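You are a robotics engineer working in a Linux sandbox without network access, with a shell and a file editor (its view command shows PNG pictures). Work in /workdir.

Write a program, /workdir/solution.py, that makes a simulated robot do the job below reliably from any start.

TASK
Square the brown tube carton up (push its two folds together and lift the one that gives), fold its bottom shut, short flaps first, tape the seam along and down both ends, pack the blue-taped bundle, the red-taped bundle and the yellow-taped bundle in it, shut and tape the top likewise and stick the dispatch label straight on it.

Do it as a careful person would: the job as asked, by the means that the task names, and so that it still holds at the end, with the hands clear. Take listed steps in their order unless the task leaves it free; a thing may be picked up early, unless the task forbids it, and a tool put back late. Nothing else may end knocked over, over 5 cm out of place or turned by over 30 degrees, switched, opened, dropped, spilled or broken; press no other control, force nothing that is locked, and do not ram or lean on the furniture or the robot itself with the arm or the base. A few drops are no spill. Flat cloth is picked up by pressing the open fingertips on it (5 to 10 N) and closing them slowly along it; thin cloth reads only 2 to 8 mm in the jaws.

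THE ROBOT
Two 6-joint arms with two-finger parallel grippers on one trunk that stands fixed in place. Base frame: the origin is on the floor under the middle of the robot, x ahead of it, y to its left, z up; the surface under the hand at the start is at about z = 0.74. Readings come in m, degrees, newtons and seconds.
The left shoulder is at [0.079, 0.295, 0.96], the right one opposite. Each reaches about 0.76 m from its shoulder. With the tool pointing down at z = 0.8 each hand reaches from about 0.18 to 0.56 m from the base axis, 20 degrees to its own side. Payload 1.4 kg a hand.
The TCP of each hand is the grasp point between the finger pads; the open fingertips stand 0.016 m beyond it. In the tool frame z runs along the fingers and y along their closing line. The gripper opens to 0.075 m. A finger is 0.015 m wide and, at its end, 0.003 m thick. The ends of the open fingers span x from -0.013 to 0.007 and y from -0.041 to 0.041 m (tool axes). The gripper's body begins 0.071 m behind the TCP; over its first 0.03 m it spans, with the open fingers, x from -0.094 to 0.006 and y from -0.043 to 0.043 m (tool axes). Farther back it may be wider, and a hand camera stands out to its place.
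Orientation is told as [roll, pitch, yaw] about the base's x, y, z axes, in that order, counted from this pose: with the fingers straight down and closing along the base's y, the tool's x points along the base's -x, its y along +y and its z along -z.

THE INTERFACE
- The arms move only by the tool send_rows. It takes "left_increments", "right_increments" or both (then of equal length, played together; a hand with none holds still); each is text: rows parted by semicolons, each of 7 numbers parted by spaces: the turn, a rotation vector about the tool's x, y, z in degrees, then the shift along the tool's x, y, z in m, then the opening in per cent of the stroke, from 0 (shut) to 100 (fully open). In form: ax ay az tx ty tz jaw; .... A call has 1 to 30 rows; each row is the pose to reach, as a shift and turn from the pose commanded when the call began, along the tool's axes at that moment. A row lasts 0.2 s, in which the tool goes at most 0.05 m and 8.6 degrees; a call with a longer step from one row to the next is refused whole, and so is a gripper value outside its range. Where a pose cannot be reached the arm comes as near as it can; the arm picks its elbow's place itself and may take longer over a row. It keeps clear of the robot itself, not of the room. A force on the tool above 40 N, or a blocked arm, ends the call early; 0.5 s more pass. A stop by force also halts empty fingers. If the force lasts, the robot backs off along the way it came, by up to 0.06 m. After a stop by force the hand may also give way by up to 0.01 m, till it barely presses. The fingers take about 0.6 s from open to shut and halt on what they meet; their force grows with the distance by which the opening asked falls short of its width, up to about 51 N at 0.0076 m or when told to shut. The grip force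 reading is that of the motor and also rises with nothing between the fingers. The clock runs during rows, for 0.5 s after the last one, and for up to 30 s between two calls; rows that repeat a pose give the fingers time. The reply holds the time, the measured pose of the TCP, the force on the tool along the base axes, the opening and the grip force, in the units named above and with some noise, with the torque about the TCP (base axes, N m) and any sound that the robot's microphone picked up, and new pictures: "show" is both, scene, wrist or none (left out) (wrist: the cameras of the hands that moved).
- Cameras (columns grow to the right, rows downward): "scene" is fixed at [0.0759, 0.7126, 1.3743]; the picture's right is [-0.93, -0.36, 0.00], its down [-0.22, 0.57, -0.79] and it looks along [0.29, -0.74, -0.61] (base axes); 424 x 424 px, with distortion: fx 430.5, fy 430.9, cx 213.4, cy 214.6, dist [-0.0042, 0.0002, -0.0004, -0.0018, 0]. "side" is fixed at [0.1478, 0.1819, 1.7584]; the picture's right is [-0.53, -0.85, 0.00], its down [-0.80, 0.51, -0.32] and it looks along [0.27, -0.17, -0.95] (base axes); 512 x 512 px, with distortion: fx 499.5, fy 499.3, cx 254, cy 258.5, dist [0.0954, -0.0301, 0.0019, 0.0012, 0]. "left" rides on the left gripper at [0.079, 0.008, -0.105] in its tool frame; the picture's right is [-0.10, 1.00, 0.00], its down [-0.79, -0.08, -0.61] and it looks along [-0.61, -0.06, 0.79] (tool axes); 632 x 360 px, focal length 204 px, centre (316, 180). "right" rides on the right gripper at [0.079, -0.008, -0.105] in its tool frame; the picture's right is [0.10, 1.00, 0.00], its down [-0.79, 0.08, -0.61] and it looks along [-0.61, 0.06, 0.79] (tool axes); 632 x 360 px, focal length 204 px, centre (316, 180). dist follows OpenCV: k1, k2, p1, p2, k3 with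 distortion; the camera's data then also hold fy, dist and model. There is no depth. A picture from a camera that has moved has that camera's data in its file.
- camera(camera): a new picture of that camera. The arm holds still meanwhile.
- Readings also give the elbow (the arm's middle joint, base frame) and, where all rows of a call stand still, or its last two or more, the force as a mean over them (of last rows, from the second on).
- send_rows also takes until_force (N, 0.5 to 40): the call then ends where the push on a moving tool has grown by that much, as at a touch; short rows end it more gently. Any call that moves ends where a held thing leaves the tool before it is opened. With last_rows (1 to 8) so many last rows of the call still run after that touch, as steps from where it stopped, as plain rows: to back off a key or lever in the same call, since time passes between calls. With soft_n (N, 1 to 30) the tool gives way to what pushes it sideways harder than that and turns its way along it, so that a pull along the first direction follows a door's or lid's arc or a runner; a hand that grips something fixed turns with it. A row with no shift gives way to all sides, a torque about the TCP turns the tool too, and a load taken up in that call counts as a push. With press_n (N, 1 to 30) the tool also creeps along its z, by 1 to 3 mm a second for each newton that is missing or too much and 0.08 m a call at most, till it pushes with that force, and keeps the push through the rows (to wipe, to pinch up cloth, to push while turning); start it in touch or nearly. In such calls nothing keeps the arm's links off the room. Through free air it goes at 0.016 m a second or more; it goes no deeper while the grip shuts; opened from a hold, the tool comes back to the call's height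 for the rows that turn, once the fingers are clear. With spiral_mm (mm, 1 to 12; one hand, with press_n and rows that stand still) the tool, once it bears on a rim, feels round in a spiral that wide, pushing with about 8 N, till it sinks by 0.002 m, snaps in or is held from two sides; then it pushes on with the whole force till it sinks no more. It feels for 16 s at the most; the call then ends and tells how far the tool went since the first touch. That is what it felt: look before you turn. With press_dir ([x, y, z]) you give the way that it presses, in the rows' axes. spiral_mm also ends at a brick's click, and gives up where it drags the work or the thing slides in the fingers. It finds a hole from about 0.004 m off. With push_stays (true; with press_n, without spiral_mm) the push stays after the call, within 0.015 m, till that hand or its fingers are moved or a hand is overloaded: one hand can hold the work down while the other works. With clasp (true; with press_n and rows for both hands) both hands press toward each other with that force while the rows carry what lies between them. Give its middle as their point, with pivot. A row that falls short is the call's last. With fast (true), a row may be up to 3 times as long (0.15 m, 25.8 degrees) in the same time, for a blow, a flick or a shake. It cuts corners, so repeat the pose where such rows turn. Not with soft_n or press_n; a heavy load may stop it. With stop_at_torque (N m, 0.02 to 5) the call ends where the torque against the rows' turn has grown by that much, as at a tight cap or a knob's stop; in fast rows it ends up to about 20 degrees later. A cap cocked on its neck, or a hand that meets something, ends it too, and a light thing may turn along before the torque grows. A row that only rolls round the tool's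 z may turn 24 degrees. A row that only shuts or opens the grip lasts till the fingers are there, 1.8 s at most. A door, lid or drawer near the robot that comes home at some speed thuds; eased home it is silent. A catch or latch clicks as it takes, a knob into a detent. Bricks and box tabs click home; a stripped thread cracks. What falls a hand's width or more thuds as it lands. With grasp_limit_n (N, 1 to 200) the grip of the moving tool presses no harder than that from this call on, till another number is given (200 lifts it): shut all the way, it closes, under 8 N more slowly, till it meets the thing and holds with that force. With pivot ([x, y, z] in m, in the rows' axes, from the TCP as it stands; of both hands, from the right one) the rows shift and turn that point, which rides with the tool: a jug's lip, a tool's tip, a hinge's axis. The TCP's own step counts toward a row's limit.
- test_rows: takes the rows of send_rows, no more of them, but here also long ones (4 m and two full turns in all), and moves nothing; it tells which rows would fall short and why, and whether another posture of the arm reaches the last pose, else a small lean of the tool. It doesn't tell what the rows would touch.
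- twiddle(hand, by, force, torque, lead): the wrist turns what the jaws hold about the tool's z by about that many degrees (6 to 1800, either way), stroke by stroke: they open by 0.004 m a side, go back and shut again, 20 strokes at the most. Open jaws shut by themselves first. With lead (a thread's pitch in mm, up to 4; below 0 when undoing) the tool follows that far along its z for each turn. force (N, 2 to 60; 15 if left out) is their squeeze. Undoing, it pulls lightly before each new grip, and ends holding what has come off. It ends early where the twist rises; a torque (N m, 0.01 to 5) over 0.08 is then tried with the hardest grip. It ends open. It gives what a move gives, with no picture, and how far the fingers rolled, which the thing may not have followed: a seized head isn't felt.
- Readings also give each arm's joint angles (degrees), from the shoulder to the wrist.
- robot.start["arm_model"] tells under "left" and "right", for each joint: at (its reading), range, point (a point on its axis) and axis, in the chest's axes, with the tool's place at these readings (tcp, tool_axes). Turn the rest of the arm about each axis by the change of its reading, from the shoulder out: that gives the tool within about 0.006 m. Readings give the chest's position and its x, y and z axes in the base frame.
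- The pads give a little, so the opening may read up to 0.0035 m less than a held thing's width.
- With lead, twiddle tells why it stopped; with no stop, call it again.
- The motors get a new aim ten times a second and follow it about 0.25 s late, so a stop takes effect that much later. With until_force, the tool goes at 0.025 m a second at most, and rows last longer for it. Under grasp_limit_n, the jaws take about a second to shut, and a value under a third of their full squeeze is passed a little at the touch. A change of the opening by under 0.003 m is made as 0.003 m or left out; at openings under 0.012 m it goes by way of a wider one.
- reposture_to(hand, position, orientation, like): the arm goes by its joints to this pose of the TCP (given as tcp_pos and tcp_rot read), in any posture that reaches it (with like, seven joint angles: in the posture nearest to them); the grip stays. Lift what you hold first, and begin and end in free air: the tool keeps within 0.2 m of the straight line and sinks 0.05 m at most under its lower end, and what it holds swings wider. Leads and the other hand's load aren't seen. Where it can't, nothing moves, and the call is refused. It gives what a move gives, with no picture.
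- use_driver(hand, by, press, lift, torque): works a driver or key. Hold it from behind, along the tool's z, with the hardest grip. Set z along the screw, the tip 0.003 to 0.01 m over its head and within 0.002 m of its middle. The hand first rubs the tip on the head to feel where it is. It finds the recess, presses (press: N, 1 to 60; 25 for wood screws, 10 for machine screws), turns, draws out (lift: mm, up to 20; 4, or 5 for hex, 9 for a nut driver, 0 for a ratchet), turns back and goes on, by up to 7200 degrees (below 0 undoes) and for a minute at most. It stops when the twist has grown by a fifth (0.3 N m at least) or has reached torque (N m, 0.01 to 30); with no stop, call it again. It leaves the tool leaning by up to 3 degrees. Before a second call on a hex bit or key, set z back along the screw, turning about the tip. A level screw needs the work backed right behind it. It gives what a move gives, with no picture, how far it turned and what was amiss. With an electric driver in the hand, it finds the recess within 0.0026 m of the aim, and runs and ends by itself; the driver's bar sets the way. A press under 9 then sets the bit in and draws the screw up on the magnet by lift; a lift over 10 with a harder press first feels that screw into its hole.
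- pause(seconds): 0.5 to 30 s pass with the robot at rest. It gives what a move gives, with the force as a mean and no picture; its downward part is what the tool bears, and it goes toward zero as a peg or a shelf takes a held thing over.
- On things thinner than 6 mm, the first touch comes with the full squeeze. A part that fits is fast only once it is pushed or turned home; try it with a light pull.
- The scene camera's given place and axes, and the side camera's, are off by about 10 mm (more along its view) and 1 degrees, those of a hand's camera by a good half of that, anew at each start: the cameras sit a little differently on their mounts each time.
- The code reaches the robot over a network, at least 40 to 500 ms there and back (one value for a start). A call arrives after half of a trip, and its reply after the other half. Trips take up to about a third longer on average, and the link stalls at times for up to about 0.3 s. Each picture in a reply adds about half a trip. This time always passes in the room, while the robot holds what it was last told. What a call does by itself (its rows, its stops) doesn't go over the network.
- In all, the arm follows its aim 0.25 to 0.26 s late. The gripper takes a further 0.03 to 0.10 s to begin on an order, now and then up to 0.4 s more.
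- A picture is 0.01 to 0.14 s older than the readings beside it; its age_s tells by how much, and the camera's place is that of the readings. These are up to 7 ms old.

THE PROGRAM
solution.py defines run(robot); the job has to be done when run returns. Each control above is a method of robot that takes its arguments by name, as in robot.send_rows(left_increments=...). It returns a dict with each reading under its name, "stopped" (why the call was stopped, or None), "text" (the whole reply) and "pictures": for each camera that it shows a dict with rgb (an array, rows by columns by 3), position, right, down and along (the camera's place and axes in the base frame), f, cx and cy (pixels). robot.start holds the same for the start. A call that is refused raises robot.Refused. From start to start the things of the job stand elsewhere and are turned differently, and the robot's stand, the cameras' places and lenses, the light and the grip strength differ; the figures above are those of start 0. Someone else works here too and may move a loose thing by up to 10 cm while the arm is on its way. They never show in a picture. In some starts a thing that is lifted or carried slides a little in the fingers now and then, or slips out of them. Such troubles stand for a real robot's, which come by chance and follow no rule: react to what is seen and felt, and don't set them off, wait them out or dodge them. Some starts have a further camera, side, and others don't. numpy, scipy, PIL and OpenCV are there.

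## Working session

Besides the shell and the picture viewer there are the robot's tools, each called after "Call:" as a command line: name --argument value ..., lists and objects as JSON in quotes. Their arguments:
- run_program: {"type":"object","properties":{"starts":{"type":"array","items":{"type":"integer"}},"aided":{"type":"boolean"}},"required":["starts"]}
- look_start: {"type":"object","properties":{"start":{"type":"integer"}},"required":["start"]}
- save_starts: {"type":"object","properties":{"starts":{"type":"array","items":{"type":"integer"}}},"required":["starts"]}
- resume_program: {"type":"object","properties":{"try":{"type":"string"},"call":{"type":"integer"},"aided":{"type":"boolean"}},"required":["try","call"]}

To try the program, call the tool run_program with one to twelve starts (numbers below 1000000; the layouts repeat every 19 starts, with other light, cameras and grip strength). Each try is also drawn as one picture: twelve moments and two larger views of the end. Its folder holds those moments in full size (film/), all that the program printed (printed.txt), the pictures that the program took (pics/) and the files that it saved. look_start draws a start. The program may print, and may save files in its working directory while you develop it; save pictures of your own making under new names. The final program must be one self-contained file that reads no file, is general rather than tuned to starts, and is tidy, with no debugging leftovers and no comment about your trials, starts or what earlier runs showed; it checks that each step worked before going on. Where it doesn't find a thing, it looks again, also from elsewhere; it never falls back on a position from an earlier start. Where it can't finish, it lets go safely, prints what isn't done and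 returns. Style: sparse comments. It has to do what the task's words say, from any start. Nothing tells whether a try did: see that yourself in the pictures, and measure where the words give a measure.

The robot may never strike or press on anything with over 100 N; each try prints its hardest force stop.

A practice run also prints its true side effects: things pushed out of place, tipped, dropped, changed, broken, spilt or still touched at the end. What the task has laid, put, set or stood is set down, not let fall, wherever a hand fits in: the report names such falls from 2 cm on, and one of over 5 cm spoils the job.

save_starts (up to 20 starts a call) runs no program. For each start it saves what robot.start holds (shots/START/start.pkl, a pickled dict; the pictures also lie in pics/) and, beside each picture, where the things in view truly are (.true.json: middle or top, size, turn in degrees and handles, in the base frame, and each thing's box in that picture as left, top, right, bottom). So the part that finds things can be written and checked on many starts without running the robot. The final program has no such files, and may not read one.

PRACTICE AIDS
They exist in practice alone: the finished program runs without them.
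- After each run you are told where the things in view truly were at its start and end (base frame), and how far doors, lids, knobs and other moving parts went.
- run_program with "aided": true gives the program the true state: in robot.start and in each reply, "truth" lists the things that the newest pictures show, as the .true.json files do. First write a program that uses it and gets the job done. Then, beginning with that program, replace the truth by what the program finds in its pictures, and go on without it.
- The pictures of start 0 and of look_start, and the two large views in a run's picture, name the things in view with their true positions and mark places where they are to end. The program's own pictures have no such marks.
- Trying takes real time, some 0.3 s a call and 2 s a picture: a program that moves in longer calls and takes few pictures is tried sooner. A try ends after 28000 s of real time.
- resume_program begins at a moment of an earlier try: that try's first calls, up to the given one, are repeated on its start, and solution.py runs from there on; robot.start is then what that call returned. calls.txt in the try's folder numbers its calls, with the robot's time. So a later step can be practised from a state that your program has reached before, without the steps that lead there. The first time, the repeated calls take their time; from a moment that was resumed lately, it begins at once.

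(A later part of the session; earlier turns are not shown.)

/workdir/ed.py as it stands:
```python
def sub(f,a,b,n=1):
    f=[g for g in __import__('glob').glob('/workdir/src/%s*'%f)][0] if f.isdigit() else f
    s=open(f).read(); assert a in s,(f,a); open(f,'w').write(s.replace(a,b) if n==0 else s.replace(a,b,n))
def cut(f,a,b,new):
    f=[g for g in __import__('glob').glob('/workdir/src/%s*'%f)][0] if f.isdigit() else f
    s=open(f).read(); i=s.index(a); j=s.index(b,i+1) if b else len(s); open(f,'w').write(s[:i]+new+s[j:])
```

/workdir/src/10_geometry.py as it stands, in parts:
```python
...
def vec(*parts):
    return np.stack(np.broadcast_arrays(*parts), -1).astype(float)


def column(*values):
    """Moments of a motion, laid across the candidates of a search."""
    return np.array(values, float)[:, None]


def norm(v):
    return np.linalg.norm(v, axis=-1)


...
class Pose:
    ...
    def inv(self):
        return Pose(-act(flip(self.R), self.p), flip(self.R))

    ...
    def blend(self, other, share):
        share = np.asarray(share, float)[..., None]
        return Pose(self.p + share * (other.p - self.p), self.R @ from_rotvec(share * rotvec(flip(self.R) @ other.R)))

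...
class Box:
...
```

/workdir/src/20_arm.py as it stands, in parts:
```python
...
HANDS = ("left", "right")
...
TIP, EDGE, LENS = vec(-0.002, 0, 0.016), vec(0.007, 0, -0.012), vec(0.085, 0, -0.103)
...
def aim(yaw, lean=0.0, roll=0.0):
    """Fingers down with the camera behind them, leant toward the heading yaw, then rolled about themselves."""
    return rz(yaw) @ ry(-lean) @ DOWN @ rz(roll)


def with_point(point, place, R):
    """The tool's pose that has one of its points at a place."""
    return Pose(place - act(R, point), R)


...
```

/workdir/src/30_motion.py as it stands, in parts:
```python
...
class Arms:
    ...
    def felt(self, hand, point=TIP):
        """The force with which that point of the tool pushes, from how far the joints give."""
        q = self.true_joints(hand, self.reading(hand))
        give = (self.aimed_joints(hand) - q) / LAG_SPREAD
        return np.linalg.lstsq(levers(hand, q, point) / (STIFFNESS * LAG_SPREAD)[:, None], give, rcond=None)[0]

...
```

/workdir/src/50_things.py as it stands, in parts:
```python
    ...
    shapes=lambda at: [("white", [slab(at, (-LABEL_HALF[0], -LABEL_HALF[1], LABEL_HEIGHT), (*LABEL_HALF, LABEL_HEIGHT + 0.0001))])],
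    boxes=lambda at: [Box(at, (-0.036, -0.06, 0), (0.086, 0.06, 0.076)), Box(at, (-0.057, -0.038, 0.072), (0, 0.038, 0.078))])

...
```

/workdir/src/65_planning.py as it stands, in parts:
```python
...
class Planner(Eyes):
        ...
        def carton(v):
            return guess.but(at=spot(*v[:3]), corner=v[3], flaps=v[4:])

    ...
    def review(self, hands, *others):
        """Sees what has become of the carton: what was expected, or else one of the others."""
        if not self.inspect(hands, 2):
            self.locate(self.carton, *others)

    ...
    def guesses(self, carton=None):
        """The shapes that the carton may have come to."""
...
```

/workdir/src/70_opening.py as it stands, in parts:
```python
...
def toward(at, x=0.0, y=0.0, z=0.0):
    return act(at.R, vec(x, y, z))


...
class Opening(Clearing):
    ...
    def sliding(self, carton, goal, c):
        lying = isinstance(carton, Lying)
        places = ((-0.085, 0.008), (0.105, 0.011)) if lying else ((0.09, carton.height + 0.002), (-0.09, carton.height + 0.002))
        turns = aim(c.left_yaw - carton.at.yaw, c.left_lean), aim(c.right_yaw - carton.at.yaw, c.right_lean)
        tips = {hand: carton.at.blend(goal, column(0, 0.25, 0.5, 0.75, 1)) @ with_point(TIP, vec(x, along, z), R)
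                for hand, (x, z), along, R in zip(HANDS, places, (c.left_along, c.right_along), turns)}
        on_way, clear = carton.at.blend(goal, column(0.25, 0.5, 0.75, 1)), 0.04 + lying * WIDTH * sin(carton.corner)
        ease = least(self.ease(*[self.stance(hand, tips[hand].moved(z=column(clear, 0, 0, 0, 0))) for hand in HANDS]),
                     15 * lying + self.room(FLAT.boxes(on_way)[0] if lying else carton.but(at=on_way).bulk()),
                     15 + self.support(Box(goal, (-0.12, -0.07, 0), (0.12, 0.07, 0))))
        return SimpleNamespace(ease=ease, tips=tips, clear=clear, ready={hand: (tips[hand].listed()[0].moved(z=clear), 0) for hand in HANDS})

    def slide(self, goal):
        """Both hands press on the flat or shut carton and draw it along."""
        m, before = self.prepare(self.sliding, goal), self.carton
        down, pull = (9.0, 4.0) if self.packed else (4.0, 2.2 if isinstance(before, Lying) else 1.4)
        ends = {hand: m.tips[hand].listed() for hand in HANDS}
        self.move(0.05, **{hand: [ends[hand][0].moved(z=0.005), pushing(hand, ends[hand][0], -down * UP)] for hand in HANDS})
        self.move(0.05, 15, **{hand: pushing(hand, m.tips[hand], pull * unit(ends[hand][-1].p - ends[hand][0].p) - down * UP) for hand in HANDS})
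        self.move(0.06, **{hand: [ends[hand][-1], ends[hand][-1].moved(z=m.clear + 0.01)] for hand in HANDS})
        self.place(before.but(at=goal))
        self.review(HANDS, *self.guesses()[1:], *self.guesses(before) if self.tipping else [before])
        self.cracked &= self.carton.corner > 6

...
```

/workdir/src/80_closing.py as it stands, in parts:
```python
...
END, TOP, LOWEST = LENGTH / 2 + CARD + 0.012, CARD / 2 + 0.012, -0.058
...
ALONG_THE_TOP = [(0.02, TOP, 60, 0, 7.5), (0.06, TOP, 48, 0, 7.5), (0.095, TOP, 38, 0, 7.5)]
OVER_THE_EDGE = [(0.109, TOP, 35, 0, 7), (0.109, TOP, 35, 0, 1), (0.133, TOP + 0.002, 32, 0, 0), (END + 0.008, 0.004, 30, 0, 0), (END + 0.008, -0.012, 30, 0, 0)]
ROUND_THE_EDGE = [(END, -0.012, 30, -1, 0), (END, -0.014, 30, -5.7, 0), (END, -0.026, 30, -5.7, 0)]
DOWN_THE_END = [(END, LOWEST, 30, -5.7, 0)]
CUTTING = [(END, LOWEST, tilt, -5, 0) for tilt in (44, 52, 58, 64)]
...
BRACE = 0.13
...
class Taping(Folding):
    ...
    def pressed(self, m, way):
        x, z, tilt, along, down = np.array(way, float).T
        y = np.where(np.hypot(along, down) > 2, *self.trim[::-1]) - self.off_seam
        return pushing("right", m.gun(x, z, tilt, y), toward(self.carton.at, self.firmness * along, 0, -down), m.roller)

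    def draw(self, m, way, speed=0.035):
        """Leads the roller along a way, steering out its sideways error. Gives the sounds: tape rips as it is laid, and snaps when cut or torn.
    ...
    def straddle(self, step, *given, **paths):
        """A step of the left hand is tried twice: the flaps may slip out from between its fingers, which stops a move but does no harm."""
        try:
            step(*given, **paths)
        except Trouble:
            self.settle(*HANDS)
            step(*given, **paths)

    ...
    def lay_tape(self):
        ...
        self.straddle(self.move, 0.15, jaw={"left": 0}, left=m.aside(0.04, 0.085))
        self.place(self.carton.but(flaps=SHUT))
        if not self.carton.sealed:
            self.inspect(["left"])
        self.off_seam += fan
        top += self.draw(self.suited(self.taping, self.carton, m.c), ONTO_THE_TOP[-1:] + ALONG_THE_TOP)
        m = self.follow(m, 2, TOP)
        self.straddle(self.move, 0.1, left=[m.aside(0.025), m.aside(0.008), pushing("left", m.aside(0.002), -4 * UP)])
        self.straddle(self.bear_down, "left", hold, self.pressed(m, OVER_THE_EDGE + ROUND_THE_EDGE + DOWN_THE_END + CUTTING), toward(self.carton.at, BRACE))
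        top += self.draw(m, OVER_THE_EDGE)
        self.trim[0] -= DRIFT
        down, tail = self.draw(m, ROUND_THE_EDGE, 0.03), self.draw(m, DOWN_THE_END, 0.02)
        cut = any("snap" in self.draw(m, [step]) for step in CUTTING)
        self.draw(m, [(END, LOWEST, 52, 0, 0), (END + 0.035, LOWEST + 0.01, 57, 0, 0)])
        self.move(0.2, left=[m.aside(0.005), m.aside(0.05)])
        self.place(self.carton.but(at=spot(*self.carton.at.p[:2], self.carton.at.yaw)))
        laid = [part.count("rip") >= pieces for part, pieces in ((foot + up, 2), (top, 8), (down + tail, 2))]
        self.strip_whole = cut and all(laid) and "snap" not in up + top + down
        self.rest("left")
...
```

```bash
cd /workdir && cat > e1.py <<'EOF'
from ed import *
sub('70','''        self.review(HANDS, *self.guesses()[1:], *self.guesses(before) if self.tipping else [before])
''','''        self.review(HANDS, *self.guesses(), *self.guesses(before))
''')
sub('70','''        lying = isinstance(carton, Lying)
        places = ((-0.085, 0.008), (0.105, 0.011)) if lying else ((0.09, carton.height + 0.002), (-0.09, carton.height + 0.002))
        turns = aim(c.left_yaw - carton.at.yaw, c.left_lean), aim(c.right_yaw - carton.at.yaw, c.right_lean)
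        tips = {hand: carton.at.blend(goal, column(0, 0.25, 0.5, 0.75, 1)) @ with_point(TIP, vec(x, along, z), R)
                for hand, (x, z), along, R in zip(HANDS, places, (c.left_along, c.right_along), turns)}
''','''        lying = isinstance(carton, Lying)
        places = ((-0.085, 0.008), (0.105, 0.011)) if lying else ((0.09, carton.height + 0.002), (-0.09, carton.height + 0.002))
        turns = aim(c.left_yaw - carton.at.yaw, c.left_lean), aim(c.right_yaw - carton.at.yaw, c.right_lean)
        # A carton that stands on its open flaps tips easily, unless it is pressed behind its middle.
        behind = np.clip((carton.at.inv() @ goal.p)[..., 1] / -0.04, -1, 1) * (not lying and not carton.sealed)
        alongs = [0.04 * behind + along * (1 - 0.75 * np.abs(behind)) for along in (c.left_along, c.right_along)]
        tips = {hand: carton.at.blend(goal, column(0, 0.25, 0.5, 0.75, 1)) @ with_point(TIP, vec(x, along, z), R)
                for hand, (x, z), along, R in zip(HANDS, places, alongs, turns)}
''')
sub('50','''Box(at, (-0.057, -0.038, 0.072), (0, 0.038, 0.078))''','''Box(at, (-0.066, -0.046, 0.066), (0, 0.046, 0.083))''')
sub('80','''(END + 0.008, -0.012, 30, 0, 0)]
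ROUND_THE_EDGE = [(END, -0.012, 30, -1, 0), (END, -0.014, 30, -5.7, 0), (END, -0.026, 30, -5.7, 0)]''','''(END + 0.008, -0.015, 30, 0, 0)]
ROUND_THE_EDGE = [(END, -0.016, 30, -1, 0), (END, -0.017, 30, -5.7, 0), (END, -0.028, 30, -5.7, 0)]''')
sub('80','''        self.straddle(self.bear_down, "left", hold, self.pressed(m, OVER_THE_EDGE + ROUND_THE_EDGE + DOWN_THE_END + CUTTING), toward(self.carton.at, BRACE))
        top += self.draw(m, OVER_THE_EDGE)
''','''        last, brace = ROUND_THE_EDGE + DOWN_THE_END + CUTTING, toward(self.carton.at, BRACE)
        self.straddle(self.bear_down, "left", hold, self.pressed(m, OVER_THE_EDGE + last), brace)
        top += self.draw(m, OVER_THE_EDGE)
        if norm(self.felt("left")) < 0.6 * hold:
            self.straddle(self.bear_down, "left", hold, self.pressed(m, OVER_THE_EDGE[-1:] + last), brace)
''')
EOF
python3 e1.py; sed -i 's/    def topple(s): .*/    def topple(s): s.say("topple",s.toppling,s.carton); s.place(s.carton.tipped(3))/' t3.py; LOW=2 SHORT=1 timeout 560 python3 t3.py 10 9 0 8 12 13 14 | cut -c1-1100
```

```text
10: slide(0.35 0.19 -89) 43 standr(0.38 -0.05 104) 16 haul3l(0.36 -0.17 125) 15 gun(0.34 -0.50 31) 48 slide(0.34 -0.11 180) 15 standr(0.39 0.01 87) 28 haul3l(0.34 -0.17 116) 21 haul3l(0.36 -0.16 119) 20 haul3l(0.34 -0.16 116) 23 lift 3 tape 3 slide(0.35 0.08 100) 43 gun(0.34 -0.50 5) 48 155s
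9: slide(0.35 0.09 -86) 42 standr(0.38 -0.06 101) 18 haul3l(0.38 -0.19 139) 27 slide(0.35 -0.13 180) 31 standr(0.38 0.00 86) 44 haul3l(0.39 -0.15 126) 23 121s
0: slide(0.32 0.13 -90) 43 standr(0.39 0.00 101) 13 haul3l(0.40 -0.03 149) 13 gun(0.33 -0.43 44) 48 slide(0.35 -0.05 180) 26 standr(0.40 0.02 89) 40 haul3l(0.40 -0.02 143) 6 lift -2 {wielding -2 } tape -2 {taping -2 2:R.20-trunk0@4=-0 2:apart@3=1 2:R.33-trunk2@3=2 1:apart@3=13} gun(0.34 -0.45 5) 48 151s
8: slide(0.33 0.15 -90) 41 standr(0.38 -0.04 101) 14 haul3l(0.42 -0.01 157) 17 gun(0.34 -0.37 62) 13 slide(0.35 -0.05 175) 32 standr(0.39 0.01 86) 44 haul3l(0.43 -0.00 150) 10 gun(0.34 -0.40 5) 13 120s
12: slide(0.36 0.10 -84) 42 standr(0.38 -0.07 102) 17 haul3l(0.39 -0.15 144) 30 slide(0.37 -0.13 180) 35 standr(0.39 0.01 87) 46 haul3l(0.40 -0.15 129) 25 115s
13: slide(0.35 0.09 -86) 43 standr(0.38 -0.03 103) 17 haul3l(0.39 -0.15 144) 22 slide(0.35 -0.12 -180) 31 standr(0.40 0.02 89) 41 haul3l(0.39 -0.14 126) 22 haul3l(0.39 -0.15 125) 18 haul3l(0.39 -0.17 126) 18 139s
14: slide(0.32 0.05 -90) 42 standr(0.40 -0.03 104) 13 haul3l(0.38 -0.19 139) 32 gun(0.31 -0.47 37) 48 slide(0.36 -0.13 179) 32 standr(0.39 0.00 87) 43 haul3l(0.39 -0.14 123) 26 haul3l(0.39 -0.17 126) 27 lift 4 tape 4 gun(0.34 -0.48 5) 48 150s
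```

```bash
cd /workdir; python3 go.py 'ALL'; mkdir -p old/src_155 && cp src/*.py old/src_155/
```

```text
(no output)
```

Call:
run_program --starts '[133,141,142,143,145,146,147,152,161,162,166,181]' --aided true

```text
start 133: the program ran to its end; ended at 1725 s after 913 calls; force stops 0; side effects: none; picture: runs/155_start133/film.png
truly, at the start (base frame, m): brown tube carton middle [0.345, -0.054, 0.742], turned -101.0 degrees; blue-taped bundle middle [0.341, 0.131, 0.758], turned -95.0 degrees; brown tube carton inside top [0.301, -0.046, 0.823], turned -101.0 degrees; red-taped bundle middle [0.407, 0.256, 0.758], turned -101.0 degrees; yellow-taped bundle middle [0.415, 0.342, 0.758], turned 91.0 degrees; dispatch label middle [0.518, -0.234, 0.815], turned -88.0 degrees; brown tube carton front bottom flap middle [0.255, -0.037, 0.742], turned to 0.0 degrees (shut 90.0, open 0.0); brown tube carton left bottom flap middle [0.267, 0.002, 0.748], turned to 0.0 degrees (shut 90.0, open 0.0); brown tube carton left wall middle [0.352, -0.015, 0.748], turned to 2.0 degrees (shut 90.0, open 0.0); brown tube carton back bottom flap middle [0.225, -0.194, 0.751], turned to 0.0 degrees (shut 90.0, open 0.0); brown tube carton back wall middle [0.315, -0.211, 0.751], turned to 178.0 degrees (shut 90.0, open 0.0); brown tube carton left top flap middle [0.438, -0.031, 0.748], turned to 0.0 degrees (shut 90.0, open 0.0); brown tube carton front top flap middle [0.434, -0.071, 0.742], turned to 0.0 degrees (shut 90.0, open 0.0); brown tube carton back top flap middle [0.404, -0.228, 0.751], turned to 0.0 degrees (shut 90.0, open 0.0); leaflet middle [0.652, 0.084, 0.873], turned -92.0 degrees; label feeder middle [0.543, -0.233, 0.777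], turned -88.0 degrees
truly, at the end (base frame, m): brown tube carton middle [0.366, -0.1, 0.792], turned 145.0 degrees; dispatch label middle [0.379, -0.063, 0.845], turned -127.0 degrees; blue tape gun middle [0.345, -0.448, 0.769], turned 5.0 degrees; brown tube carton front top flap middle [0.39, -0.067, 0.843], turned to 90.1 degrees (shut 90.0, open 0.0); ball bearing middle [-0.005, 0.53, 0.744], turned 180.0 degrees; label feeder middle [0.543, -0.233, 0.777], turned -88.0 degrees; brown tube carton left top flap middle [0.48, -0.08, 0.839], turned to 89.8 degrees (shut 90.0, open 0.0); fibre vane middle [-0.078, 0.512, 0.755], turned 0.0 degrees; brown tube carton right wall middle [0.313, 0.037, 0.792], turned to 89.7 degrees (shut 90.0, open 0.0); brown tube carton left wall middle [0.513, -0.103, 0.792], turned to 89.7 degrees (shut 90.0, open 0.0); brown tube carton front bottom flap middle [0.39, -0.067, 0.742], turned to 90.0 degrees (shut 90.0, open 0.0); fibre vane middle [-0.078, 0.546, 0.755], turned 0.0 degrees; brown tube carton right top flap middle [0.347, 0.013, 0.839], turned to 89.8 degrees (shut 90.0, open 0.0)
truly, parts that move: brown tube carton front bottom flap turns from 90 (shut) to 0 (open) degrees: 0 at the start, -1.5 to 90.3 on the way, 90 at the end; brown tube carton left bottom flap turns from 90 (shut) to 0 (open) degrees: 0 at the start, -0.1 to 129.7 on the way, 89.7 at the end; brown tube carton left wall turns from 90 (shut) to 0 (open) degrees: 2 at the start, 2 to 118.1 on the way, 89.7 at the end; brown tube carton back bottom flap turns from 90 (shut) to 0 (open) degrees: 0 at the start, -13.6 to 90.3 on the way, 90 at the end; brown tube carton back wall turns from 90 (shut) to 0 (open) degrees: 178 at the start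, 61.9 to 178 on the way, 90.3 at the end; brown tube carton left top flap turns from 90 (shut) to 0 (open) degrees: 0 at the start, -2 to 101.6 on the way, 89.8 at the end; brown tube carton front top flap turns from 90 (shut) to 0 (open) degrees: 0 at the start, -16.3 to 90.3 on the way, 90.1 at the end; brown tube carton back top flap turns from 90 (shut) to 0 (open) degrees: 0 at the start, -2.2 to 90.3 on the way, 90.1 at the end

start 141: the program ran to its end; ended at 1455 s after 856 calls; force stops 0; side effects: none; picture: runs/155_start141/film.png
truly, at the start (base frame, m): brown tube carton middle [0.302, 0.017, 0.742], turned -69.0 degrees; blue-taped bundle middle [0.514, 0.013, 0.758], turned 179.0 degrees; brown tube carton inside top [0.26, 0.001, 0.823], turned -69.0 degrees; red-taped bundle middle [0.318, 0.242, 0.758], turned -58.0 degrees; yellow-taped bundle middle [0.358, 0.366, 0.758], turned -95.0 degrees; dispatch label middle [0.572, -0.189, 0.815], turned -111.0 degrees; brown tube carton left top flap middle [0.369, 0.087, 0.748], turned to 0.0 degrees (shut 90.0, open 0.0); brown tube carton left wall middle [0.287, 0.055, 0.748], turned to 2.0 degrees (shut 90.0, open 0.0); brown tube carton front top flap middle [0.387, 0.051, 0.742], turned to 0.0 degrees (shut 90.0, open 0.0); brown tube carton back bottom flap middle [0.275, -0.165, 0.751], turned to 0.0 degrees (shut 90.0, open 0.0); brown tube carton front bottom flap middle [0.217, -0.016, 0.742], turned to 0.0 degrees (shut 90.0, open 0.0); brown tube carton back wall middle [0.36, -0.131, 0.751], turned to 178.0 degrees (shut 90.0, open 0.0); brown tube carton left bottom flap middle [0.206, 0.023, 0.748], turned to 0.0 degrees (shut 90.0, open 0.0); brown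 tube carton right bottom flap middle [0.294, -0.201, 0.745], turned to -0.0 degrees (shut 90.0, open 0.0); brown tube carton right wall middle [0.375, -0.169, 0.745], turned to 2.0 degrees (shut 90.0, open 0.0); brown tube carton back top flap middle [0.445, -0.098, 0.751], turned to 0.0 degrees (shut 90.0, open 0.0)
truly, at the end (base frame, m): brown tube carton middle [0.384, -0.088, 0.792], turned 151.0 degrees; dispatch label middle [0.403, -0.049, 0.845], turned -120.0 degrees; blue tape gun middle [0.343, -0.398, 0.769], turned 6.0 degrees; brown tube carton front top flap middle [0.404, -0.052, 0.843], turned to 90.1 degrees (shut 90.0, open 0.0); brown tube carton right wall middle [0.317, 0.043, 0.792], turned to 89.8 degrees (shut 90.0, open 0.0); brown tube carton right top flap middle [0.353, 0.023, 0.839], turned to 89.8 degrees (shut 90.0, open 0.0); brown tube carton back wall middle [0.463, 0.055, 0.792], turned to 90.2 degrees (shut 90.0, open 0.0); brown tube carton back top flap middle [0.443, 0.02, 0.843], turned to 90.1 degrees (shut 90.0, open 0.0); brown tube carton left top flap middle [0.494, -0.056, 0.839], turned to 89.8 degrees (shut 90.0, open 0.0); label feeder middle [0.596, -0.199, 0.777], turned -111.0 degrees
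truly, parts that move: brown tube carton left top flap turns from 90 (shut) to 0 (open) degrees: 0 at the start, -3.4 to 102.4 on the way, 89.8 at the end; brown tube carton left wall turns from 90 (shut) to 0 (open) degrees: 2 at the start, 2 to 119.3 on the way, 89.8 at the end; brown tube carton front top flap turns from 90 (shut) to 0 (open) degrees: 0 at the start, -3.5 to 90.3 on the way, 90.1 at the end; brown tube carton back bottom flap turns from 90 (shut) to 0 (open) degrees: 0 at the start, -14.2 to 90.3 on the way, 90 at the end; brown tube carton front bottom flap turns from 90 (shut) to 0 (open) degrees: 0 at the start, -13.8 to 90.3 on the way, 90 at the end; brown tube carton back wall turns from 90 (shut) to 0 (open) degrees: 178 at the start, 60.7 to 178 on the way, 90.2 at the end; brown tube carton left bottom flap turns from 90 (shut) to 0 (open) degrees: 0 at the start, -0.4 to 125.8 on the way, 89.7 at the end; brown tube carton right bottom flap turns from 90 (shut) to 0 (open) degrees: -0 at the start, -0 to 104.1 on the way, 89.7 at the end

start 142: the program ran to its end; ended at 1432 s after 746 calls; force stops 0; side effects: none; picture: runs/155_start142/film.png
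truly, at the start (base frame, m): brown tube carton middle [0.253, -0.202, 0.742], turned -90.0 degrees; blue-taped bundle middle [0.388, -0.02, 0.758], turned -97.0 degrees; brown tube carton inside top [0.208, -0.202, 0.823], turned -90.0 degrees; red-taped bundle middle [0.38, 0.065, 0.758], turned -90.0 degrees; yellow-taped bundle middle [0.444, 0.207, 0.758], turned 140.0 degrees; dispatch label middle [0.524, -0.435, 0.815], turned -92.0 degrees; brown tube carton front top flap middle [0.344, -0.203, 0.742], turned to 0.0 degrees (shut 90.0, open 0.0); brown tube carton left top flap middle [0.34, -0.162, 0.748], turned to 0.0 degrees (shut 90.0, open 0.0); brown tube carton left wall middle [0.253, -0.162, 0.748], turned to 2.0 degrees (shut 90.0, open 0.0); brown tube carton back top flap middle [0.343, -0.362, 0.751], turned to 0.0 degrees (shut 90.0, open 0.0); brown tube carton back wall middle [0.252, -0.362, 0.751], turned to 178.0 degrees (shut 90.0, open 0.0); brown tube carton front bottom flap middle [0.161, -0.202, 0.742], turned to 0.0 degrees (shut 90.0, open 0.0); brown tube carton left bottom flap middle [0.165, -0.162, 0.748], turned to 0.0 degrees (shut 90.0, open 0.0); brown tube carton back bottom flap middle [0.161, -0.362, 0.751], turned to 0.0 degrees (shut 90.0, open 0.0); label feeder middle [0.55, -0.436, 0.777], turned -92.0 degrees; leaflet middle [0.648, -0.123, 0.873], turned -91.0 degrees
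truly, at the end (base frame, m): brown tube carton middle [0.314, -0.202, 0.792], turned 124.0 degrees; dispatch label middle [0.345, -0.158, 0.845], turned 32.0 degrees; brown tube carton front top flap middle [0.348, -0.179, 0.843], turned to 90.2 degrees (shut 90.0, open 0.0); brown tube carton left top flap middle [0.428, -0.224, 0.839], turned to 89.9 degrees (shut 90.0, open 0.0); brown tube carton left wall middle [0.45, -0.258, 0.792], turned to 89.9 degrees (shut 90.0, open 0.0); blue tape gun middle [0.34, -0.604, 0.769], turned 4.0 degrees; brown tube carton back top flap middle [0.417, -0.134, 0.843], turned to 90.1 degrees (shut 90.0, open 0.0); brown tube carton right top flap middle [0.338, -0.089, 0.839], turned to 89.9 degrees (shut 90.0, open 0.0); label feeder middle [0.55, -0.436, 0.777], turned -92.0 degrees; brown tube carton back wall middle [0.451, -0.111, 0.792], turned to 90.1 degrees (shut 90.0, open 0.0); brown tube carton right wall middle [0.315, -0.055, 0.792], turned to 89.9 degrees (shut 90.0, open 0.0)
truly, parts that move: brown tube carton front top flap turns from 90 (shut) to 0 (open) degrees: 0 at the start, -15.5 to 90.3 on the way, 90.2 at the end; brown tube carton left top flap turns from 90 (shut) to 0 (open) degrees: 0 at the start, -1.5 to 104.6 on the way, 89.9 at the end; brown tube carton left wall turns from 90 (shut) to 0 (open) degrees: 2 at the start, 2 to 120.2 on the way, 89.9 at the end; brown tube carton back top flap turns from 90 (shut) to 0 (open) degrees: 0 at the start, -0.9 to 90.3 on the way, 90.1 at the end; brown tube carton back wall turns from 90 (shut) to 0 (open) degrees: 178 at the start, 59.8 to 178 on the way, 90.1 at the end; brown tube carton front bottom flap turns from 90 (shut) to 0 (open)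 degrees: 0 at the start, -1.4 to 90.3 on the way, 90 at the end; brown tube carton left bottom flap turns from 90 (shut) to 0 (open) degrees: 0 at the start, -0.2 to 134.2 on the way, 89.7 at the end; brown tube carton back bottom flap turns from 90 (shut) to 0 (open) degrees: 0 at the start, -12.4 to 90.3 on the way, 90 at the end

start 143: the program ran to its end; ended at 1498 s after 792 calls; force stops 0; side effects: none; picture: runs/155_start143/film.png
truly, at the start (base frame, m): brown tube carton middle [0.321, -0.119, 0.742], turned -99.0 degrees; blue-taped bundle middle [0.36, 0.103, 0.758], turned -88.0 degrees; brown tube carton inside top [0.277, -0.112, 0.823], turned -99.0 degrees; red-taped bundle middle [0.38, 0.165, 0.758], turned -90.0 degrees; yellow-taped bundle middle [0.323, 0.317, 0.758], turned -22.0 degrees; dispatch label middle [0.517, -0.321, 0.815], turned -99.0 degrees; brown tube carton left wall middle [0.328, -0.08, 0.748], turned to 2.0 degrees (shut 90.0, open 0.0); brown tube carton left bottom flap middle [0.241, -0.066, 0.748], turned to 0.0 degrees (shut 90.0, open 0.0); brown tube carton front bottom flap middle [0.231, -0.105, 0.742], turned to 0.0 degrees (shut 90.0, open 0.0); brown tube carton left top flap middle [0.414, -0.094, 0.748], turned to 0.0 degrees (shut 90.0, open 0.0); brown tube carton front top flap middle [0.412, -0.134, 0.742], turned to 0.0 degrees (shut 90.0, open 0.0); brown tube carton back wall middle [0.296, -0.277, 0.751], turned to 178.0 degrees (shut 90.0, open 0.0); brown tube carton back bottom flap middle [0.206, -0.263, 0.751], turned to 0.0 degrees (shut 90.0, open 0.0); brown tube carton back top flap middle [0.386, -0.292, 0.751], turned to 0.0 degrees (shut 90.0, open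 0.0); leaflet middle [0.61, -0.017, 0.873], turned -92.0 degrees; label feeder middle [0.542, -0.325, 0.777], turned -99.0 degrees
truly, at the end (base frame, m): brown tube carton middle [0.263, 0.061, 0.792], turned 102.0 degrees; dispatch label middle [0.302, 0.075, 0.845], turned 12.0 degrees; blue tape gun middle [0.343, -0.494, 0.769], turned 5.0 degrees; brown tube carton right wall middle [0.319, 0.198, 0.792], turned to 89.8 degrees (shut 90.0, open 0.0); brown tube carton right top flap middle [0.327, 0.158, 0.839], turned to 89.9 degrees (shut 90.0, open 0.0); label feeder middle [0.542, -0.325, 0.777], turned -99.0 degrees; brown tube carton back top flap middle [0.384, 0.087, 0.843], turned to 89.9 degrees (shut 90.0, open 0.0); brown tube carton front top flap middle [0.303, 0.07, 0.843], turned to 90.2 degrees (shut 90.0, open 0.0); ball bearing middle [-0.005, 0.48, 0.744], turned 180.0 degrees; brown tube carton back wall middle [0.423, 0.095, 0.792], turned to 90.2 degrees (shut 90.0, open 0.0); ball bearing middle [-0.005, 0.55, 0.744], turned 180.0 degrees; brown tube carton left wall middle [0.368, -0.041, 0.792], turned to 89.8 degrees (shut 90.0, open 0.0); brown tube carton left top flap middle [0.36, -0.001, 0.839], turned to 89.9 degrees (shut 90.0, open 0.0)
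truly, parts that move: brown tube carton left wall turns from 90 (shut) to 0 (open) degrees: 2 at the start, 2 to 121.7 on the way, 89.8 at the end; brown tube carton left bottom flap turns from 90 (shut) to 0 (open) degrees: 0 at the start, -1.6 to 134.8 on the way, 89.7 at the end; brown tube carton front bottom flap turns from 90 (shut) to 0 (open) degrees: 0 at the start, -0.6 to 90.3 on the way, 90 at the end; brown tube carton left top flap turns from 90 (shut) to 0 (open) degrees: 0 at the start, -1.4 to 103.6 on the way, 89.9 at the end; brown tube carton front top flap turns from 90 (shut) to 0 (open) degrees: 0 at the start, -4.2 to 90.3 on the way, 90.2 at the end; brown tube carton back wall turns from 90 (shut) to 0 (open) degrees: 178 at the start, 58.3 to 178 on the way, 90.2 at the end; brown tube carton back bottom flap turns from 90 (shut) to 0 (open) degrees: 0 at the start, -14 to 90.3 on the way, 90 at the end; brown tube carton back top flap turns from 90 (shut) to 0 (open) degrees: 0 at the start, -15.8 to 90.3 on the way, 89.9 at the end

start 145: the program ran to its end; ended at 1242 s after 705 calls; force stops 0; side effects: none; picture: runs/155_start145/film.png
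truly, at the start (base frame, m): brown tube carton middle [0.259, -0.168, 0.742], turned -91.0 degrees; blue-taped bundle middle [0.517, -0.104, 0.758], turned -2.0 degrees; brown tube carton inside top [0.215, -0.167, 0.823], turned -91.0 degrees; red-taped bundle middle [0.27, 0.018, 0.758], turned 76.0 degrees; yellow-taped bundle middle [0.457, 0.207, 0.758], turned -115.0 degrees; dispatch label middle [0.5, -0.422, 0.815], turned -91.0 degrees; brown tube carton back top flap middle [0.348, -0.329, 0.751], turned to 0.0 degrees (shut 90.0, open 0.0); brown tube carton back wall middle [0.257, -0.328, 0.751], turned to 178.0 degrees (shut 90.0, open 0.0); brown tube carton front top flap middle [0.351, -0.169, 0.742], turned to 0.0 degrees (shut 90.0, open 0.0); brown tube carton left top flap middle [0.347, -0.129, 0.748], turned to 0.0 degrees (shut 90.0, open 0.0); brown tube carton left wall middle [0.26, -0.128, 0.748], turned to 2.0 degrees (shut 90.0, open 0.0); brown tube carton back bottom flap middle [0.166, -0.327, 0.751], turned to 0.0 degrees (shut 90.0, open 0.0); brown tube carton front bottom flap middle [0.168, -0.167, 0.742], turned to 0.0 degrees (shut 90.0, open 0.0); brown tube carton left bottom flap middle [0.172, -0.127, 0.748], turned to 0.0 degrees (shut 90.0, open 0.0); label feeder middle [0.526, -0.422, 0.777], turned -91.0 degrees; leaflet middle [0.664, -0.102, 0.873], turned -92.0 degrees
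truly, at the end (base frame, m): brown tube carton middle [0.342, -0.172, 0.792], turned 129.0 degrees; dispatch label middle [0.363, -0.136, 0.845], turned -141.0 degrees; brown tube carton front top flap middle [0.374, -0.147, 0.843], turned to 90.2 degrees (shut 90.0, open 0.0); blue tape gun middle [0.343, -0.602, 0.769], turned 4.0 degrees; brown tube carton left top flap middle [0.457, -0.184, 0.839], turned to 89.9 degrees (shut 90.0, open 0.0); label feeder middle [0.526, -0.422, 0.777], turned -91.0 degrees; brown tube carton left wall middle [0.482, -0.216, 0.792], turned to 89.8 degrees (shut 90.0, open 0.0); brown tube carton back top flap middle [0.438, -0.095, 0.843], turned to 90.1 degrees (shut 90.0, open 0.0); brown tube carton right top flap middle [0.356, -0.057, 0.839], turned to 89.9 degrees (shut 90.0, open 0.0); brown tube carton right wall middle [0.33, -0.025, 0.792], turned to 89.8 degrees (shut 90.0, open 0.0); brown tube carton back wall middle [0.47, -0.07, 0.792], turned to 90.2 degrees (shut 90.0, open 0.0)
truly, parts that move: brown tube carton back top flap turns from 90 (shut) to 0 (open) degrees: 0 at the start, -2.8 to 90.3 on the way, 90.1 at the end; brown tube carton back wall turns from 90 (shut) to 0 (open) degrees: 178 at the start, 60.8 to 178 on the way, 90.2 at the end; brown tube carton front top flap turns from 90 (shut) to 0 (open) degrees: 0 at the start, -6.5 to 90.3 on the way, 90.2 at the end; brown tube carton left top flap turns from 90 (shut) to 0 (open) degrees: 0 at the start, -0.9 to 101.9 on the way, 89.9 at the end; brown tube carton left wall turns from 90 (shut) to 0 (open) degrees: 2 at the start, 2 to 119.2 on the way, 89.8 at the end; brown tube carton back bottom flap turns from 90 (shut) to 0 (open)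 degrees: 0 at the start, -14 to 90.3 on the way, 90 at the end; brown tube carton front bottom flap turns from 90 (shut) to 0 (open) degrees: 0 at the start, -1.5 to 90.3 on the way, 90 at the end; brown tube carton left bottom flap turns from 90 (shut) to 0 (open) degrees: 0 at the start, -0.6 to 135.1 on the way, 89.7 at the end

start 146: the program ran to its end; ended at 786 s after 354 calls; force stops 0; side effects: tube carton back bottom is still touched; tube carton front bottom is still touched; picture: runs/155_start146/film.png
truly, at the start (base frame, m): brown tube carton middle [0.278, -0.198, 0.742], turned -98.0 degrees; blue-taped bundle middle [0.354, 0.006, 0.758], turned -93.0 degrees; brown tube carton inside top [0.234, -0.192, 0.823], turned -98.0 degrees; red-taped bundle middle [0.38, 0.065, 0.758], turned -90.0 degrees; yellow-taped bundle middle [0.433, 0.158, 0.758], turned -77.0 degrees; dispatch label middle [0.52, -0.439, 0.815], turned -74.0 degrees; brown tube carton back wall middle [0.255, -0.356, 0.751], turned to 178.0 degrees (shut 90.0, open 0.0); brown tube carton back top flap middle [0.345, -0.369, 0.751], turned to 0.0 degrees (shut 90.0, open 0.0); brown tube carton left wall middle [0.283, -0.158, 0.748], turned to 2.0 degrees (shut 90.0, open 0.0); brown tube carton front top flap middle [0.368, -0.211, 0.742], turned to 0.0 degrees (shut 90.0, open 0.0); brown tube carton left top flap middle [0.37, -0.171, 0.748], turned to 0.0 degrees (shut 90.0, open 0.0); brown tube carton back bottom flap middle [0.164, -0.343, 0.751], turned to 0.0 degrees (shut 90.0, open 0.0); brown tube carton front bottom flap middle [0.187, -0.185, 0.742], turned to 0.0 degrees (shut 90.0, open 0.0); brown tube carton left bottom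 flap middle [0.197, -0.146, 0.748], turned to 0.0 degrees (shut 90.0, open 0.0); label feeder middle [0.545, -0.432, 0.777], turned -74.0 degrees; blue tape gun middle [0.344, -0.598, 0.769], turned 5.0 degrees
truly, at the end (base frame, m): brown tube carton middle [0.306, 0.275, 0.901], turned -10.0 degrees; blue-taped bundle middle [0.292, 0.564, 0.758], turned 19.0 degrees; brown tube carton inside top [0.293, 0.183, 0.905], turned -10.0 degrees; red-taped bundle middle [0.356, 0.62, 0.758], turned -160.0 degrees; dispatch label middle [0.52, -0.439, 0.815], turned -74.0 degrees; brown tube carton back bottom flap middle [0.304, 0.068, 0.944], turned to -76.1 degrees (shut 90.0, open 0.0); brown tube carton back wall middle [0.331, 0.129, 0.97], turned to 91.7 degrees (shut 90.0, open 0.0); brown tube carton left bottom flap middle [0.203, 0.184, 0.932], turned to 49.1 degrees (shut 90.0, open 0.0); brown tube carton left wall middle [0.218, 0.219, 1.001], turned to 88.3 degrees (shut 90.0, open 0.0); brown tube carton back top flap middle [0.381, 0.169, 1.035], turned to 0.9 degrees (shut 90.0, open 0.0); brown tube carton left top flap middle [0.266, 0.257, 1.064], turned to 0.1 degrees (shut 90.0, open 0.0); brown tube carton right bottom flap middle [0.354, 0.157, 0.835], turned to 51.0 degrees (shut 90.0, open 0.0); brown tube carton front bottom flap middle [0.257, 0.234, 0.836], turned to 1.8 degrees (shut 90.0, open 0.0); brown tube carton right wall middle [0.42, 0.184, 0.869], turned to 88.3 degrees (shut 90.0, open 0.0); brown tube carton front top flap middle [0.356, 0.313, 0.967], turned to 2.5 degrees (shut 90.0, open 0.0); brown tube carton right top flap middle [0.467, 0.222, 0.933], turned to 1.2 degrees (shut 90.0, open 0.0)
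truly, parts that move: brown tube carton back wall turns from 90 (shut) to 0 (open) degrees: 178 at the start, 60.3 to 178 on the way, 91.7 at the end; brown tube carton back top flap turns from 90 (shut) to 0 (open) degrees: 0 at the start, -4.1 to 1.8 on the way, 0.9 at the end; brown tube carton left wall turns from 90 (shut) to 0 (open) degrees: 2 at the start, 2 to 119.7 on the way, 88.3 at the end; brown tube carton front top flap turns from 90 (shut) to 0 (open) degrees: 0 at the start, -0.6 to 15.2 on the way, 2.5 at the end; brown tube carton left top flap turns from 90 (shut) to 0 (open) degrees: 0 at the start, 0 to 0.1 on the way, 0.1 at the end; brown tube carton back bottom flap turns from 90 (shut) to 0 (open) degrees: 0 at the start, -169.9 to 17.9 on the way, -76.1 at the end; brown tube carton front bottom flap turns from 90 (shut) to 0 (open) degrees: 0 at the start, -15 to 3.7 on the way, 1.8 at the end; brown tube carton left bottom flap turns from 90 (shut) to 0 (open) degrees: 0 at the start, 0 to 108.4 on the way, 49.1 at the end
TROUBLE close the carton cannot be made out

start 147: the program ran to its end; ended at 1356 s after 794 calls; force stops 0; side effects: none; picture: runs/155_start147/film.png
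truly, at the start (base frame, m): brown tube carton middle [0.292, -0.147, 0.742], turned -76.0 degrees; blue-taped bundle middle [0.398, 0.022, 0.758], turned -91.0 degrees; brown tube carton inside top [0.249, -0.158, 0.823], turned -76.0 degrees; red-taped bundle middle [0.347, 0.113, 0.758], turned -91.0 degrees; yellow-taped bundle middle [0.364, 0.231, 0.758], turned -56.0 degrees; dispatch label middle [0.584, -0.354, 0.815], turned -87.0 degrees; brown tube carton back wall middle [0.331, -0.302, 0.751], turned to 178.0 degrees (shut 90.0, open 0.0); brown tube carton back top flap middle [0.42, -0.28, 0.751], turned to 0.0 degrees (shut 90.0, open 0.0); brown tube carton left wall middle [0.282, -0.108, 0.748], turned to 2.0 degrees (shut 90.0, open 0.0); brown tube carton front top flap middle [0.381, -0.125, 0.742], turned to 0.0 degrees (shut 90.0, open 0.0); brown tube carton back bottom flap middle [0.242, -0.325, 0.751], turned to 0.0 degrees (shut 90.0, open 0.0); brown tube carton right wall middle [0.341, -0.342, 0.745], turned to 2.0 degrees (shut 90.0, open 0.0); brown tube carton left top flap middle [0.367, -0.087, 0.748], turned to 0.0 degrees (shut 90.0, open 0.0); brown tube carton front bottom flap middle [0.204, -0.169, 0.742], turned to 0.0 degrees (shut 90.0, open 0.0); brown tube carton left bottom flap middle [0.198, -0.13, 0.748], turned to 0.0 degrees (shut 90.0, open 0.0); brown tube carton right bottom flap middle [0.256, -0.363, 0.745], turned to -0.0 degrees (shut 90.0, open 0.0)
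truly, at the end (base frame, m): brown tube carton middle [0.326, -0.172, 0.792], turned 127.0 degrees; dispatch label middle [0.36, -0.151, 0.845], turned -144.0 degrees; blue tape gun middle [0.353, -0.557, 0.769], turned 6.0 degrees; brown tube carton front top flap middle [0.358, -0.147, 0.843], turned to 90.1 degrees (shut 90.0, open 0.0); brown tube carton left top flap middle [0.44, -0.188, 0.839], turned to 89.8 degrees (shut 90.0, open 0.0); brown tube carton left wall middle [0.464, -0.22, 0.792], turned to 89.8 degrees (shut 90.0, open 0.0); brown tube carton back top flap middle [0.424, -0.098, 0.843], turned to 90.1 degrees (shut 90.0, open 0.0); brown tube carton right top flap middle [0.343, -0.057, 0.839], turned to 89.8 degrees (shut 90.0, open 0.0); label feeder middle [0.61, -0.352, 0.777], turned -87.0 degrees; brown tube carton right wall middle [0.319, -0.025, 0.792], turned to 89.8 degrees (shut 90.0, open 0.0); fibre vane middle [-0.078, 0.514, 0.755], turned 0.0 degrees; slotted rotor middle [-0.078, 0.564, 0.785], turned 0.0 degrees; nylon parts holder middle [-0.078, 0.492, 0.756], turned 180.0 degrees
truly, parts that move: brown tube carton back wall turns from 90 (shut) to 0 (open) degrees: 178 at the start, 60.4 to 178 on the way, 90.2 at the end; brown tube carton back top flap turns from 90 (shut) to 0 (open) degrees: 0 at the start, -13.1 to 90.3 on the way, 90.1 at the end; brown tube carton left wall turns from 90 (shut) to 0 (open) degrees: 2 at the start, 2 to 119.6 on the way, 89.8 at the end; brown tube carton front top flap turns from 90 (shut) to 0 (open) degrees: 0 at the start, -15.9 to 90.3 on the way, 90.1 at the end; brown tube carton back bottom flap turns from 90 (shut) to 0 (open) degrees: 0 at the start, -10.4 to 90.3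 on the way, 90 at the end; brown tube carton right wall turns from 90 (shut) to 0 (open) degrees: 2 at the start, 2 to 119.6 on the way, 89.8 at the end; brown tube carton left top flap turns from 90 (shut) to 0 (open) degrees: 0 at the start, -5.9 to 101.7 on the way, 89.8 at the end; brown tube carton front bottom flap turns from 90 (shut) to 0 (open) degrees: 0 at the start, -10.7 to 90.3 on the way, 90 at the end

start 152: the program ran to its end; ended at 1499 s after 758 calls; force stops 0; side effects: none; picture: runs/155_start152/film.png
truly, at the start (base frame, m): brown tube carton middle [0.345, -0.054, 0.742], turned -101.0 degrees; blue-taped bundle middle [0.341, 0.131, 0.758], turned -95.0 degrees; brown tube carton inside top [0.301, -0.046, 0.823], turned -101.0 degrees; red-taped bundle middle [0.407, 0.256, 0.758], turned -101.0 degrees; yellow-taped bundle middle [0.415, 0.342, 0.758], turned 91.0 degrees; dispatch label middle [0.518, -0.234, 0.815], turned -88.0 degrees; brown tube carton front bottom flap middle [0.255, -0.037, 0.742], turned to 0.0 degrees (shut 90.0, open 0.0); brown tube carton left bottom flap middle [0.267, 0.002, 0.748], turned to 0.0 degrees (shut 90.0, open 0.0); brown tube carton left wall middle [0.352, -0.015, 0.748], turned to 2.0 degrees (shut 90.0, open 0.0); brown tube carton back bottom flap middle [0.225, -0.194, 0.751], turned to 0.0 degrees (shut 90.0, open 0.0); brown tube carton back wall middle [0.315, -0.211, 0.751], turned to 178.0 degrees (shut 90.0, open 0.0); brown tube carton left top flap middle [0.438, -0.031, 0.748], turned to 0.0 degrees (shut 90.0, open 0.0); brown tube carton front top flap middle [0.434, -0.071, 0.742], turned to 0.0 degrees (shut 90.0, open 0.0); brown tube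 carton back top flap middle [0.404, -0.228, 0.751], turned to 0.0 degrees (shut 90.0, open 0.0); leaflet middle [0.652, 0.084, 0.873], turned -92.0 degrees; label feeder middle [0.543, -0.233, 0.777], turned -88.0 degrees
truly, at the end (base frame, m): brown tube carton middle [0.334, -0.105, 0.792], turned 138.0 degrees; dispatch label middle [0.362, -0.076, 0.845], turned -133.0 degrees; blue tape gun middle [0.343, -0.448, 0.769], turned 5.0 degrees; brown tube carton front top flap middle [0.361, -0.075, 0.843], turned to 90.1 degrees (shut 90.0, open 0.0); brown tube carton left top flap middle [0.449, -0.098, 0.839], turned to 89.8 degrees (shut 90.0, open 0.0); label feeder middle [0.544, -0.233, 0.777], turned -88.0 degrees; brown tube carton left wall middle [0.479, -0.126, 0.792], turned to 89.9 degrees (shut 90.0, open 0.0); ball bearing middle [-0.005, 0.6, 0.744], turned 180.0 degrees; brown tube carton front bottom flap middle [0.361, -0.075, 0.742], turned to 90.0 degrees (shut 90.0, open 0.0); brown tube carton right wall middle [0.298, 0.038, 0.792], turned to 89.9 degrees (shut 90.0, open 0.0); brown tube carton right top flap middle [0.328, 0.01, 0.839], turned to 89.8 degrees (shut 90.0, open 0.0); brown tube carton back top flap middle [0.416, -0.013, 0.843], turned to 90.1 degrees (shut 90.0, open 0.0)
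truly, parts that move: brown tube carton front bottom flap turns from 90 (shut) to 0 (open) degrees: 0 at the start, -1.6 to 90.3 on the way, 90 at the end; brown tube carton left bottom flap turns from 90 (shut) to 0 (open) degrees: 0 at the start, 0 to 107.9 on the way, 89.7 at the end; brown tube carton left wall turns from 90 (shut) to 0 (open) degrees: 2 at the start, 2 to 120.5 on the way, 89.9 at the end; brown tube carton back bottom flap turns from 90 (shut) to 0 (open) degrees: 0 at the start, -15.2 to 90.3 on the way, 90 at the end; brown tube carton back wall turns from 90 (shut) to 0 (open) degrees: 178 at the start, 59.5 to 178 on the way, 90.1 at the end; brown tube carton left top flap turns from 90 (shut) to 0 (open) degrees: 0 at the start, -4.3 to 104.1 on the way, 89.8 at the end; brown tube carton front top flap turns from 90 (shut) to 0 (open) degrees: 0 at the start, -15.3 to 90.3 on the way, 90.1 at the end; brown tube carton back top flap turns from 90 (shut) to 0 (open) degrees: 0 at the start, -1.8 to 90.3 on the way, 90.1 at the end

start 161: the program ran to its end; ended at 1416 s after 758 calls; force stops 0; side effects: none; picture: runs/155_start161/film.png
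truly, at the start (base frame, m): brown tube carton middle [0.253, -0.202, 0.742], turned -90.0 degrees; blue-taped bundle middle [0.388, -0.02, 0.758], turned -97.0 degrees; brown tube carton inside top [0.208, -0.202, 0.823], turned -90.0 degrees; red-taped bundle middle [0.38, 0.065, 0.758], turned -90.0 degrees; yellow-taped bundle middle [0.444, 0.207, 0.758], turned 140.0 degrees; dispatch label middle [0.524, -0.435, 0.815], turned -92.0 degrees; brown tube carton back wall middle [0.252, -0.362, 0.751], turned to 178.0 degrees (shut 90.0, open 0.0); brown tube carton front top flap middle [0.344, -0.203, 0.742], turned to 0.0 degrees (shut 90.0, open 0.0); brown tube carton back top flap middle [0.343, -0.362, 0.751], turned to 0.0 degrees (shut 90.0, open 0.0); brown tube carton left wall middle [0.253, -0.162, 0.748], turned to 2.0 degrees (shut 90.0, open 0.0); brown tube carton left top flap middle [0.34, -0.162, 0.748], turned to 0.0 degrees (shut 90.0, open 0.0); brown tube carton front bottom flap middle [0.161, -0.202, 0.742], turned to 0.0 degrees (shut 90.0, open 0.0); brown tube carton back bottom flap middle [0.161, -0.362, 0.751], turned to 0.0 degrees (shut 90.0, open 0.0); brown tube carton left bottom flap middle [0.165, -0.162, 0.748], turned to 0.0 degrees (shut 90.0, open 0.0); label feeder middle [0.55, -0.436, 0.777], turned -92.0 degrees; blue tape gun middle [0.343, -0.598, 0.769], turned 5.0 degrees
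truly, at the end (base frame, m): brown tube carton middle [0.317, -0.201, 0.792], turned 123.0 degrees; dispatch label middle [0.353, -0.181, 0.845], turned -149.0 degrees; brown tube carton front top flap middle [0.351, -0.179, 0.843], turned to 90.1 degrees (shut 90.0, open 0.0); brown tube carton left top flap middle [0.43, -0.225, 0.839], turned to 89.8 degrees (shut 90.0, open 0.0); brown tube carton left wall middle [0.452, -0.259, 0.792], turned to 89.9 degrees (shut 90.0, open 0.0); blue tape gun middle [0.353, -0.616, 0.769], turned 4.0 degrees; brown tube carton back top flap middle [0.42, -0.134, 0.843], turned to 90.1 degrees (shut 90.0, open 0.0); brown tube carton right top flap middle [0.342, -0.088, 0.839], turned to 89.9 degrees (shut 90.0, open 0.0); label feeder middle [0.55, -0.436, 0.777], turned -92.0 degrees; brown tube carton back wall middle [0.455, -0.113, 0.792], turned to 90.1 degrees (shut 90.0, open 0.0); brown tube carton right wall middle [0.32, -0.054, 0.792], turned to 89.9 degrees (shut 90.0, open 0.0)
truly, parts that move: brown tube carton back wall turns from 90 (shut) to 0 (open) degrees: 178 at the start, 59.9 to 178 on the way, 90.1 at the end; brown tube carton front top flap turns from 90 (shut) to 0 (open) degrees: 0 at the start, -15.7 to 90.3 on the way, 90.1 at the end; brown tube carton back top flap turns from 90 (shut) to 0 (open) degrees: 0 at the start, -13.6 to 90.3 on the way, 90.1 at the end; brown tube carton left wall turns from 90 (shut) to 0 (open) degrees: 2 at the start, 2 to 120.1 on the way, 89.9 at the end; brown tube carton left top flap turns from 90 (shut) to 0 (open) degrees: 0 at the start, -0.7 to 102.7 on the way, 89.8 at the end; brown tube carton front bottom flap turns from 90 (shut) to 0 (open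) degrees: 0 at the start, -0.8 to 90.3 on the way, 90 at the end; brown tube carton back bottom flap turns from 90 (shut) to 0 (open) degrees: 0 at the start, -11.3 to 90.3 on the way, 90 at the end; brown tube carton left bottom flap turns from 90 (shut) to 0 (open) degrees: 0 at the start, 0 to 126.4 on the way, 89.7 at the end

start 162: the program ran to its end; ended at 1405 s after 779 calls; force stops 0; side effects: none; picture: runs/155_start162/film.png
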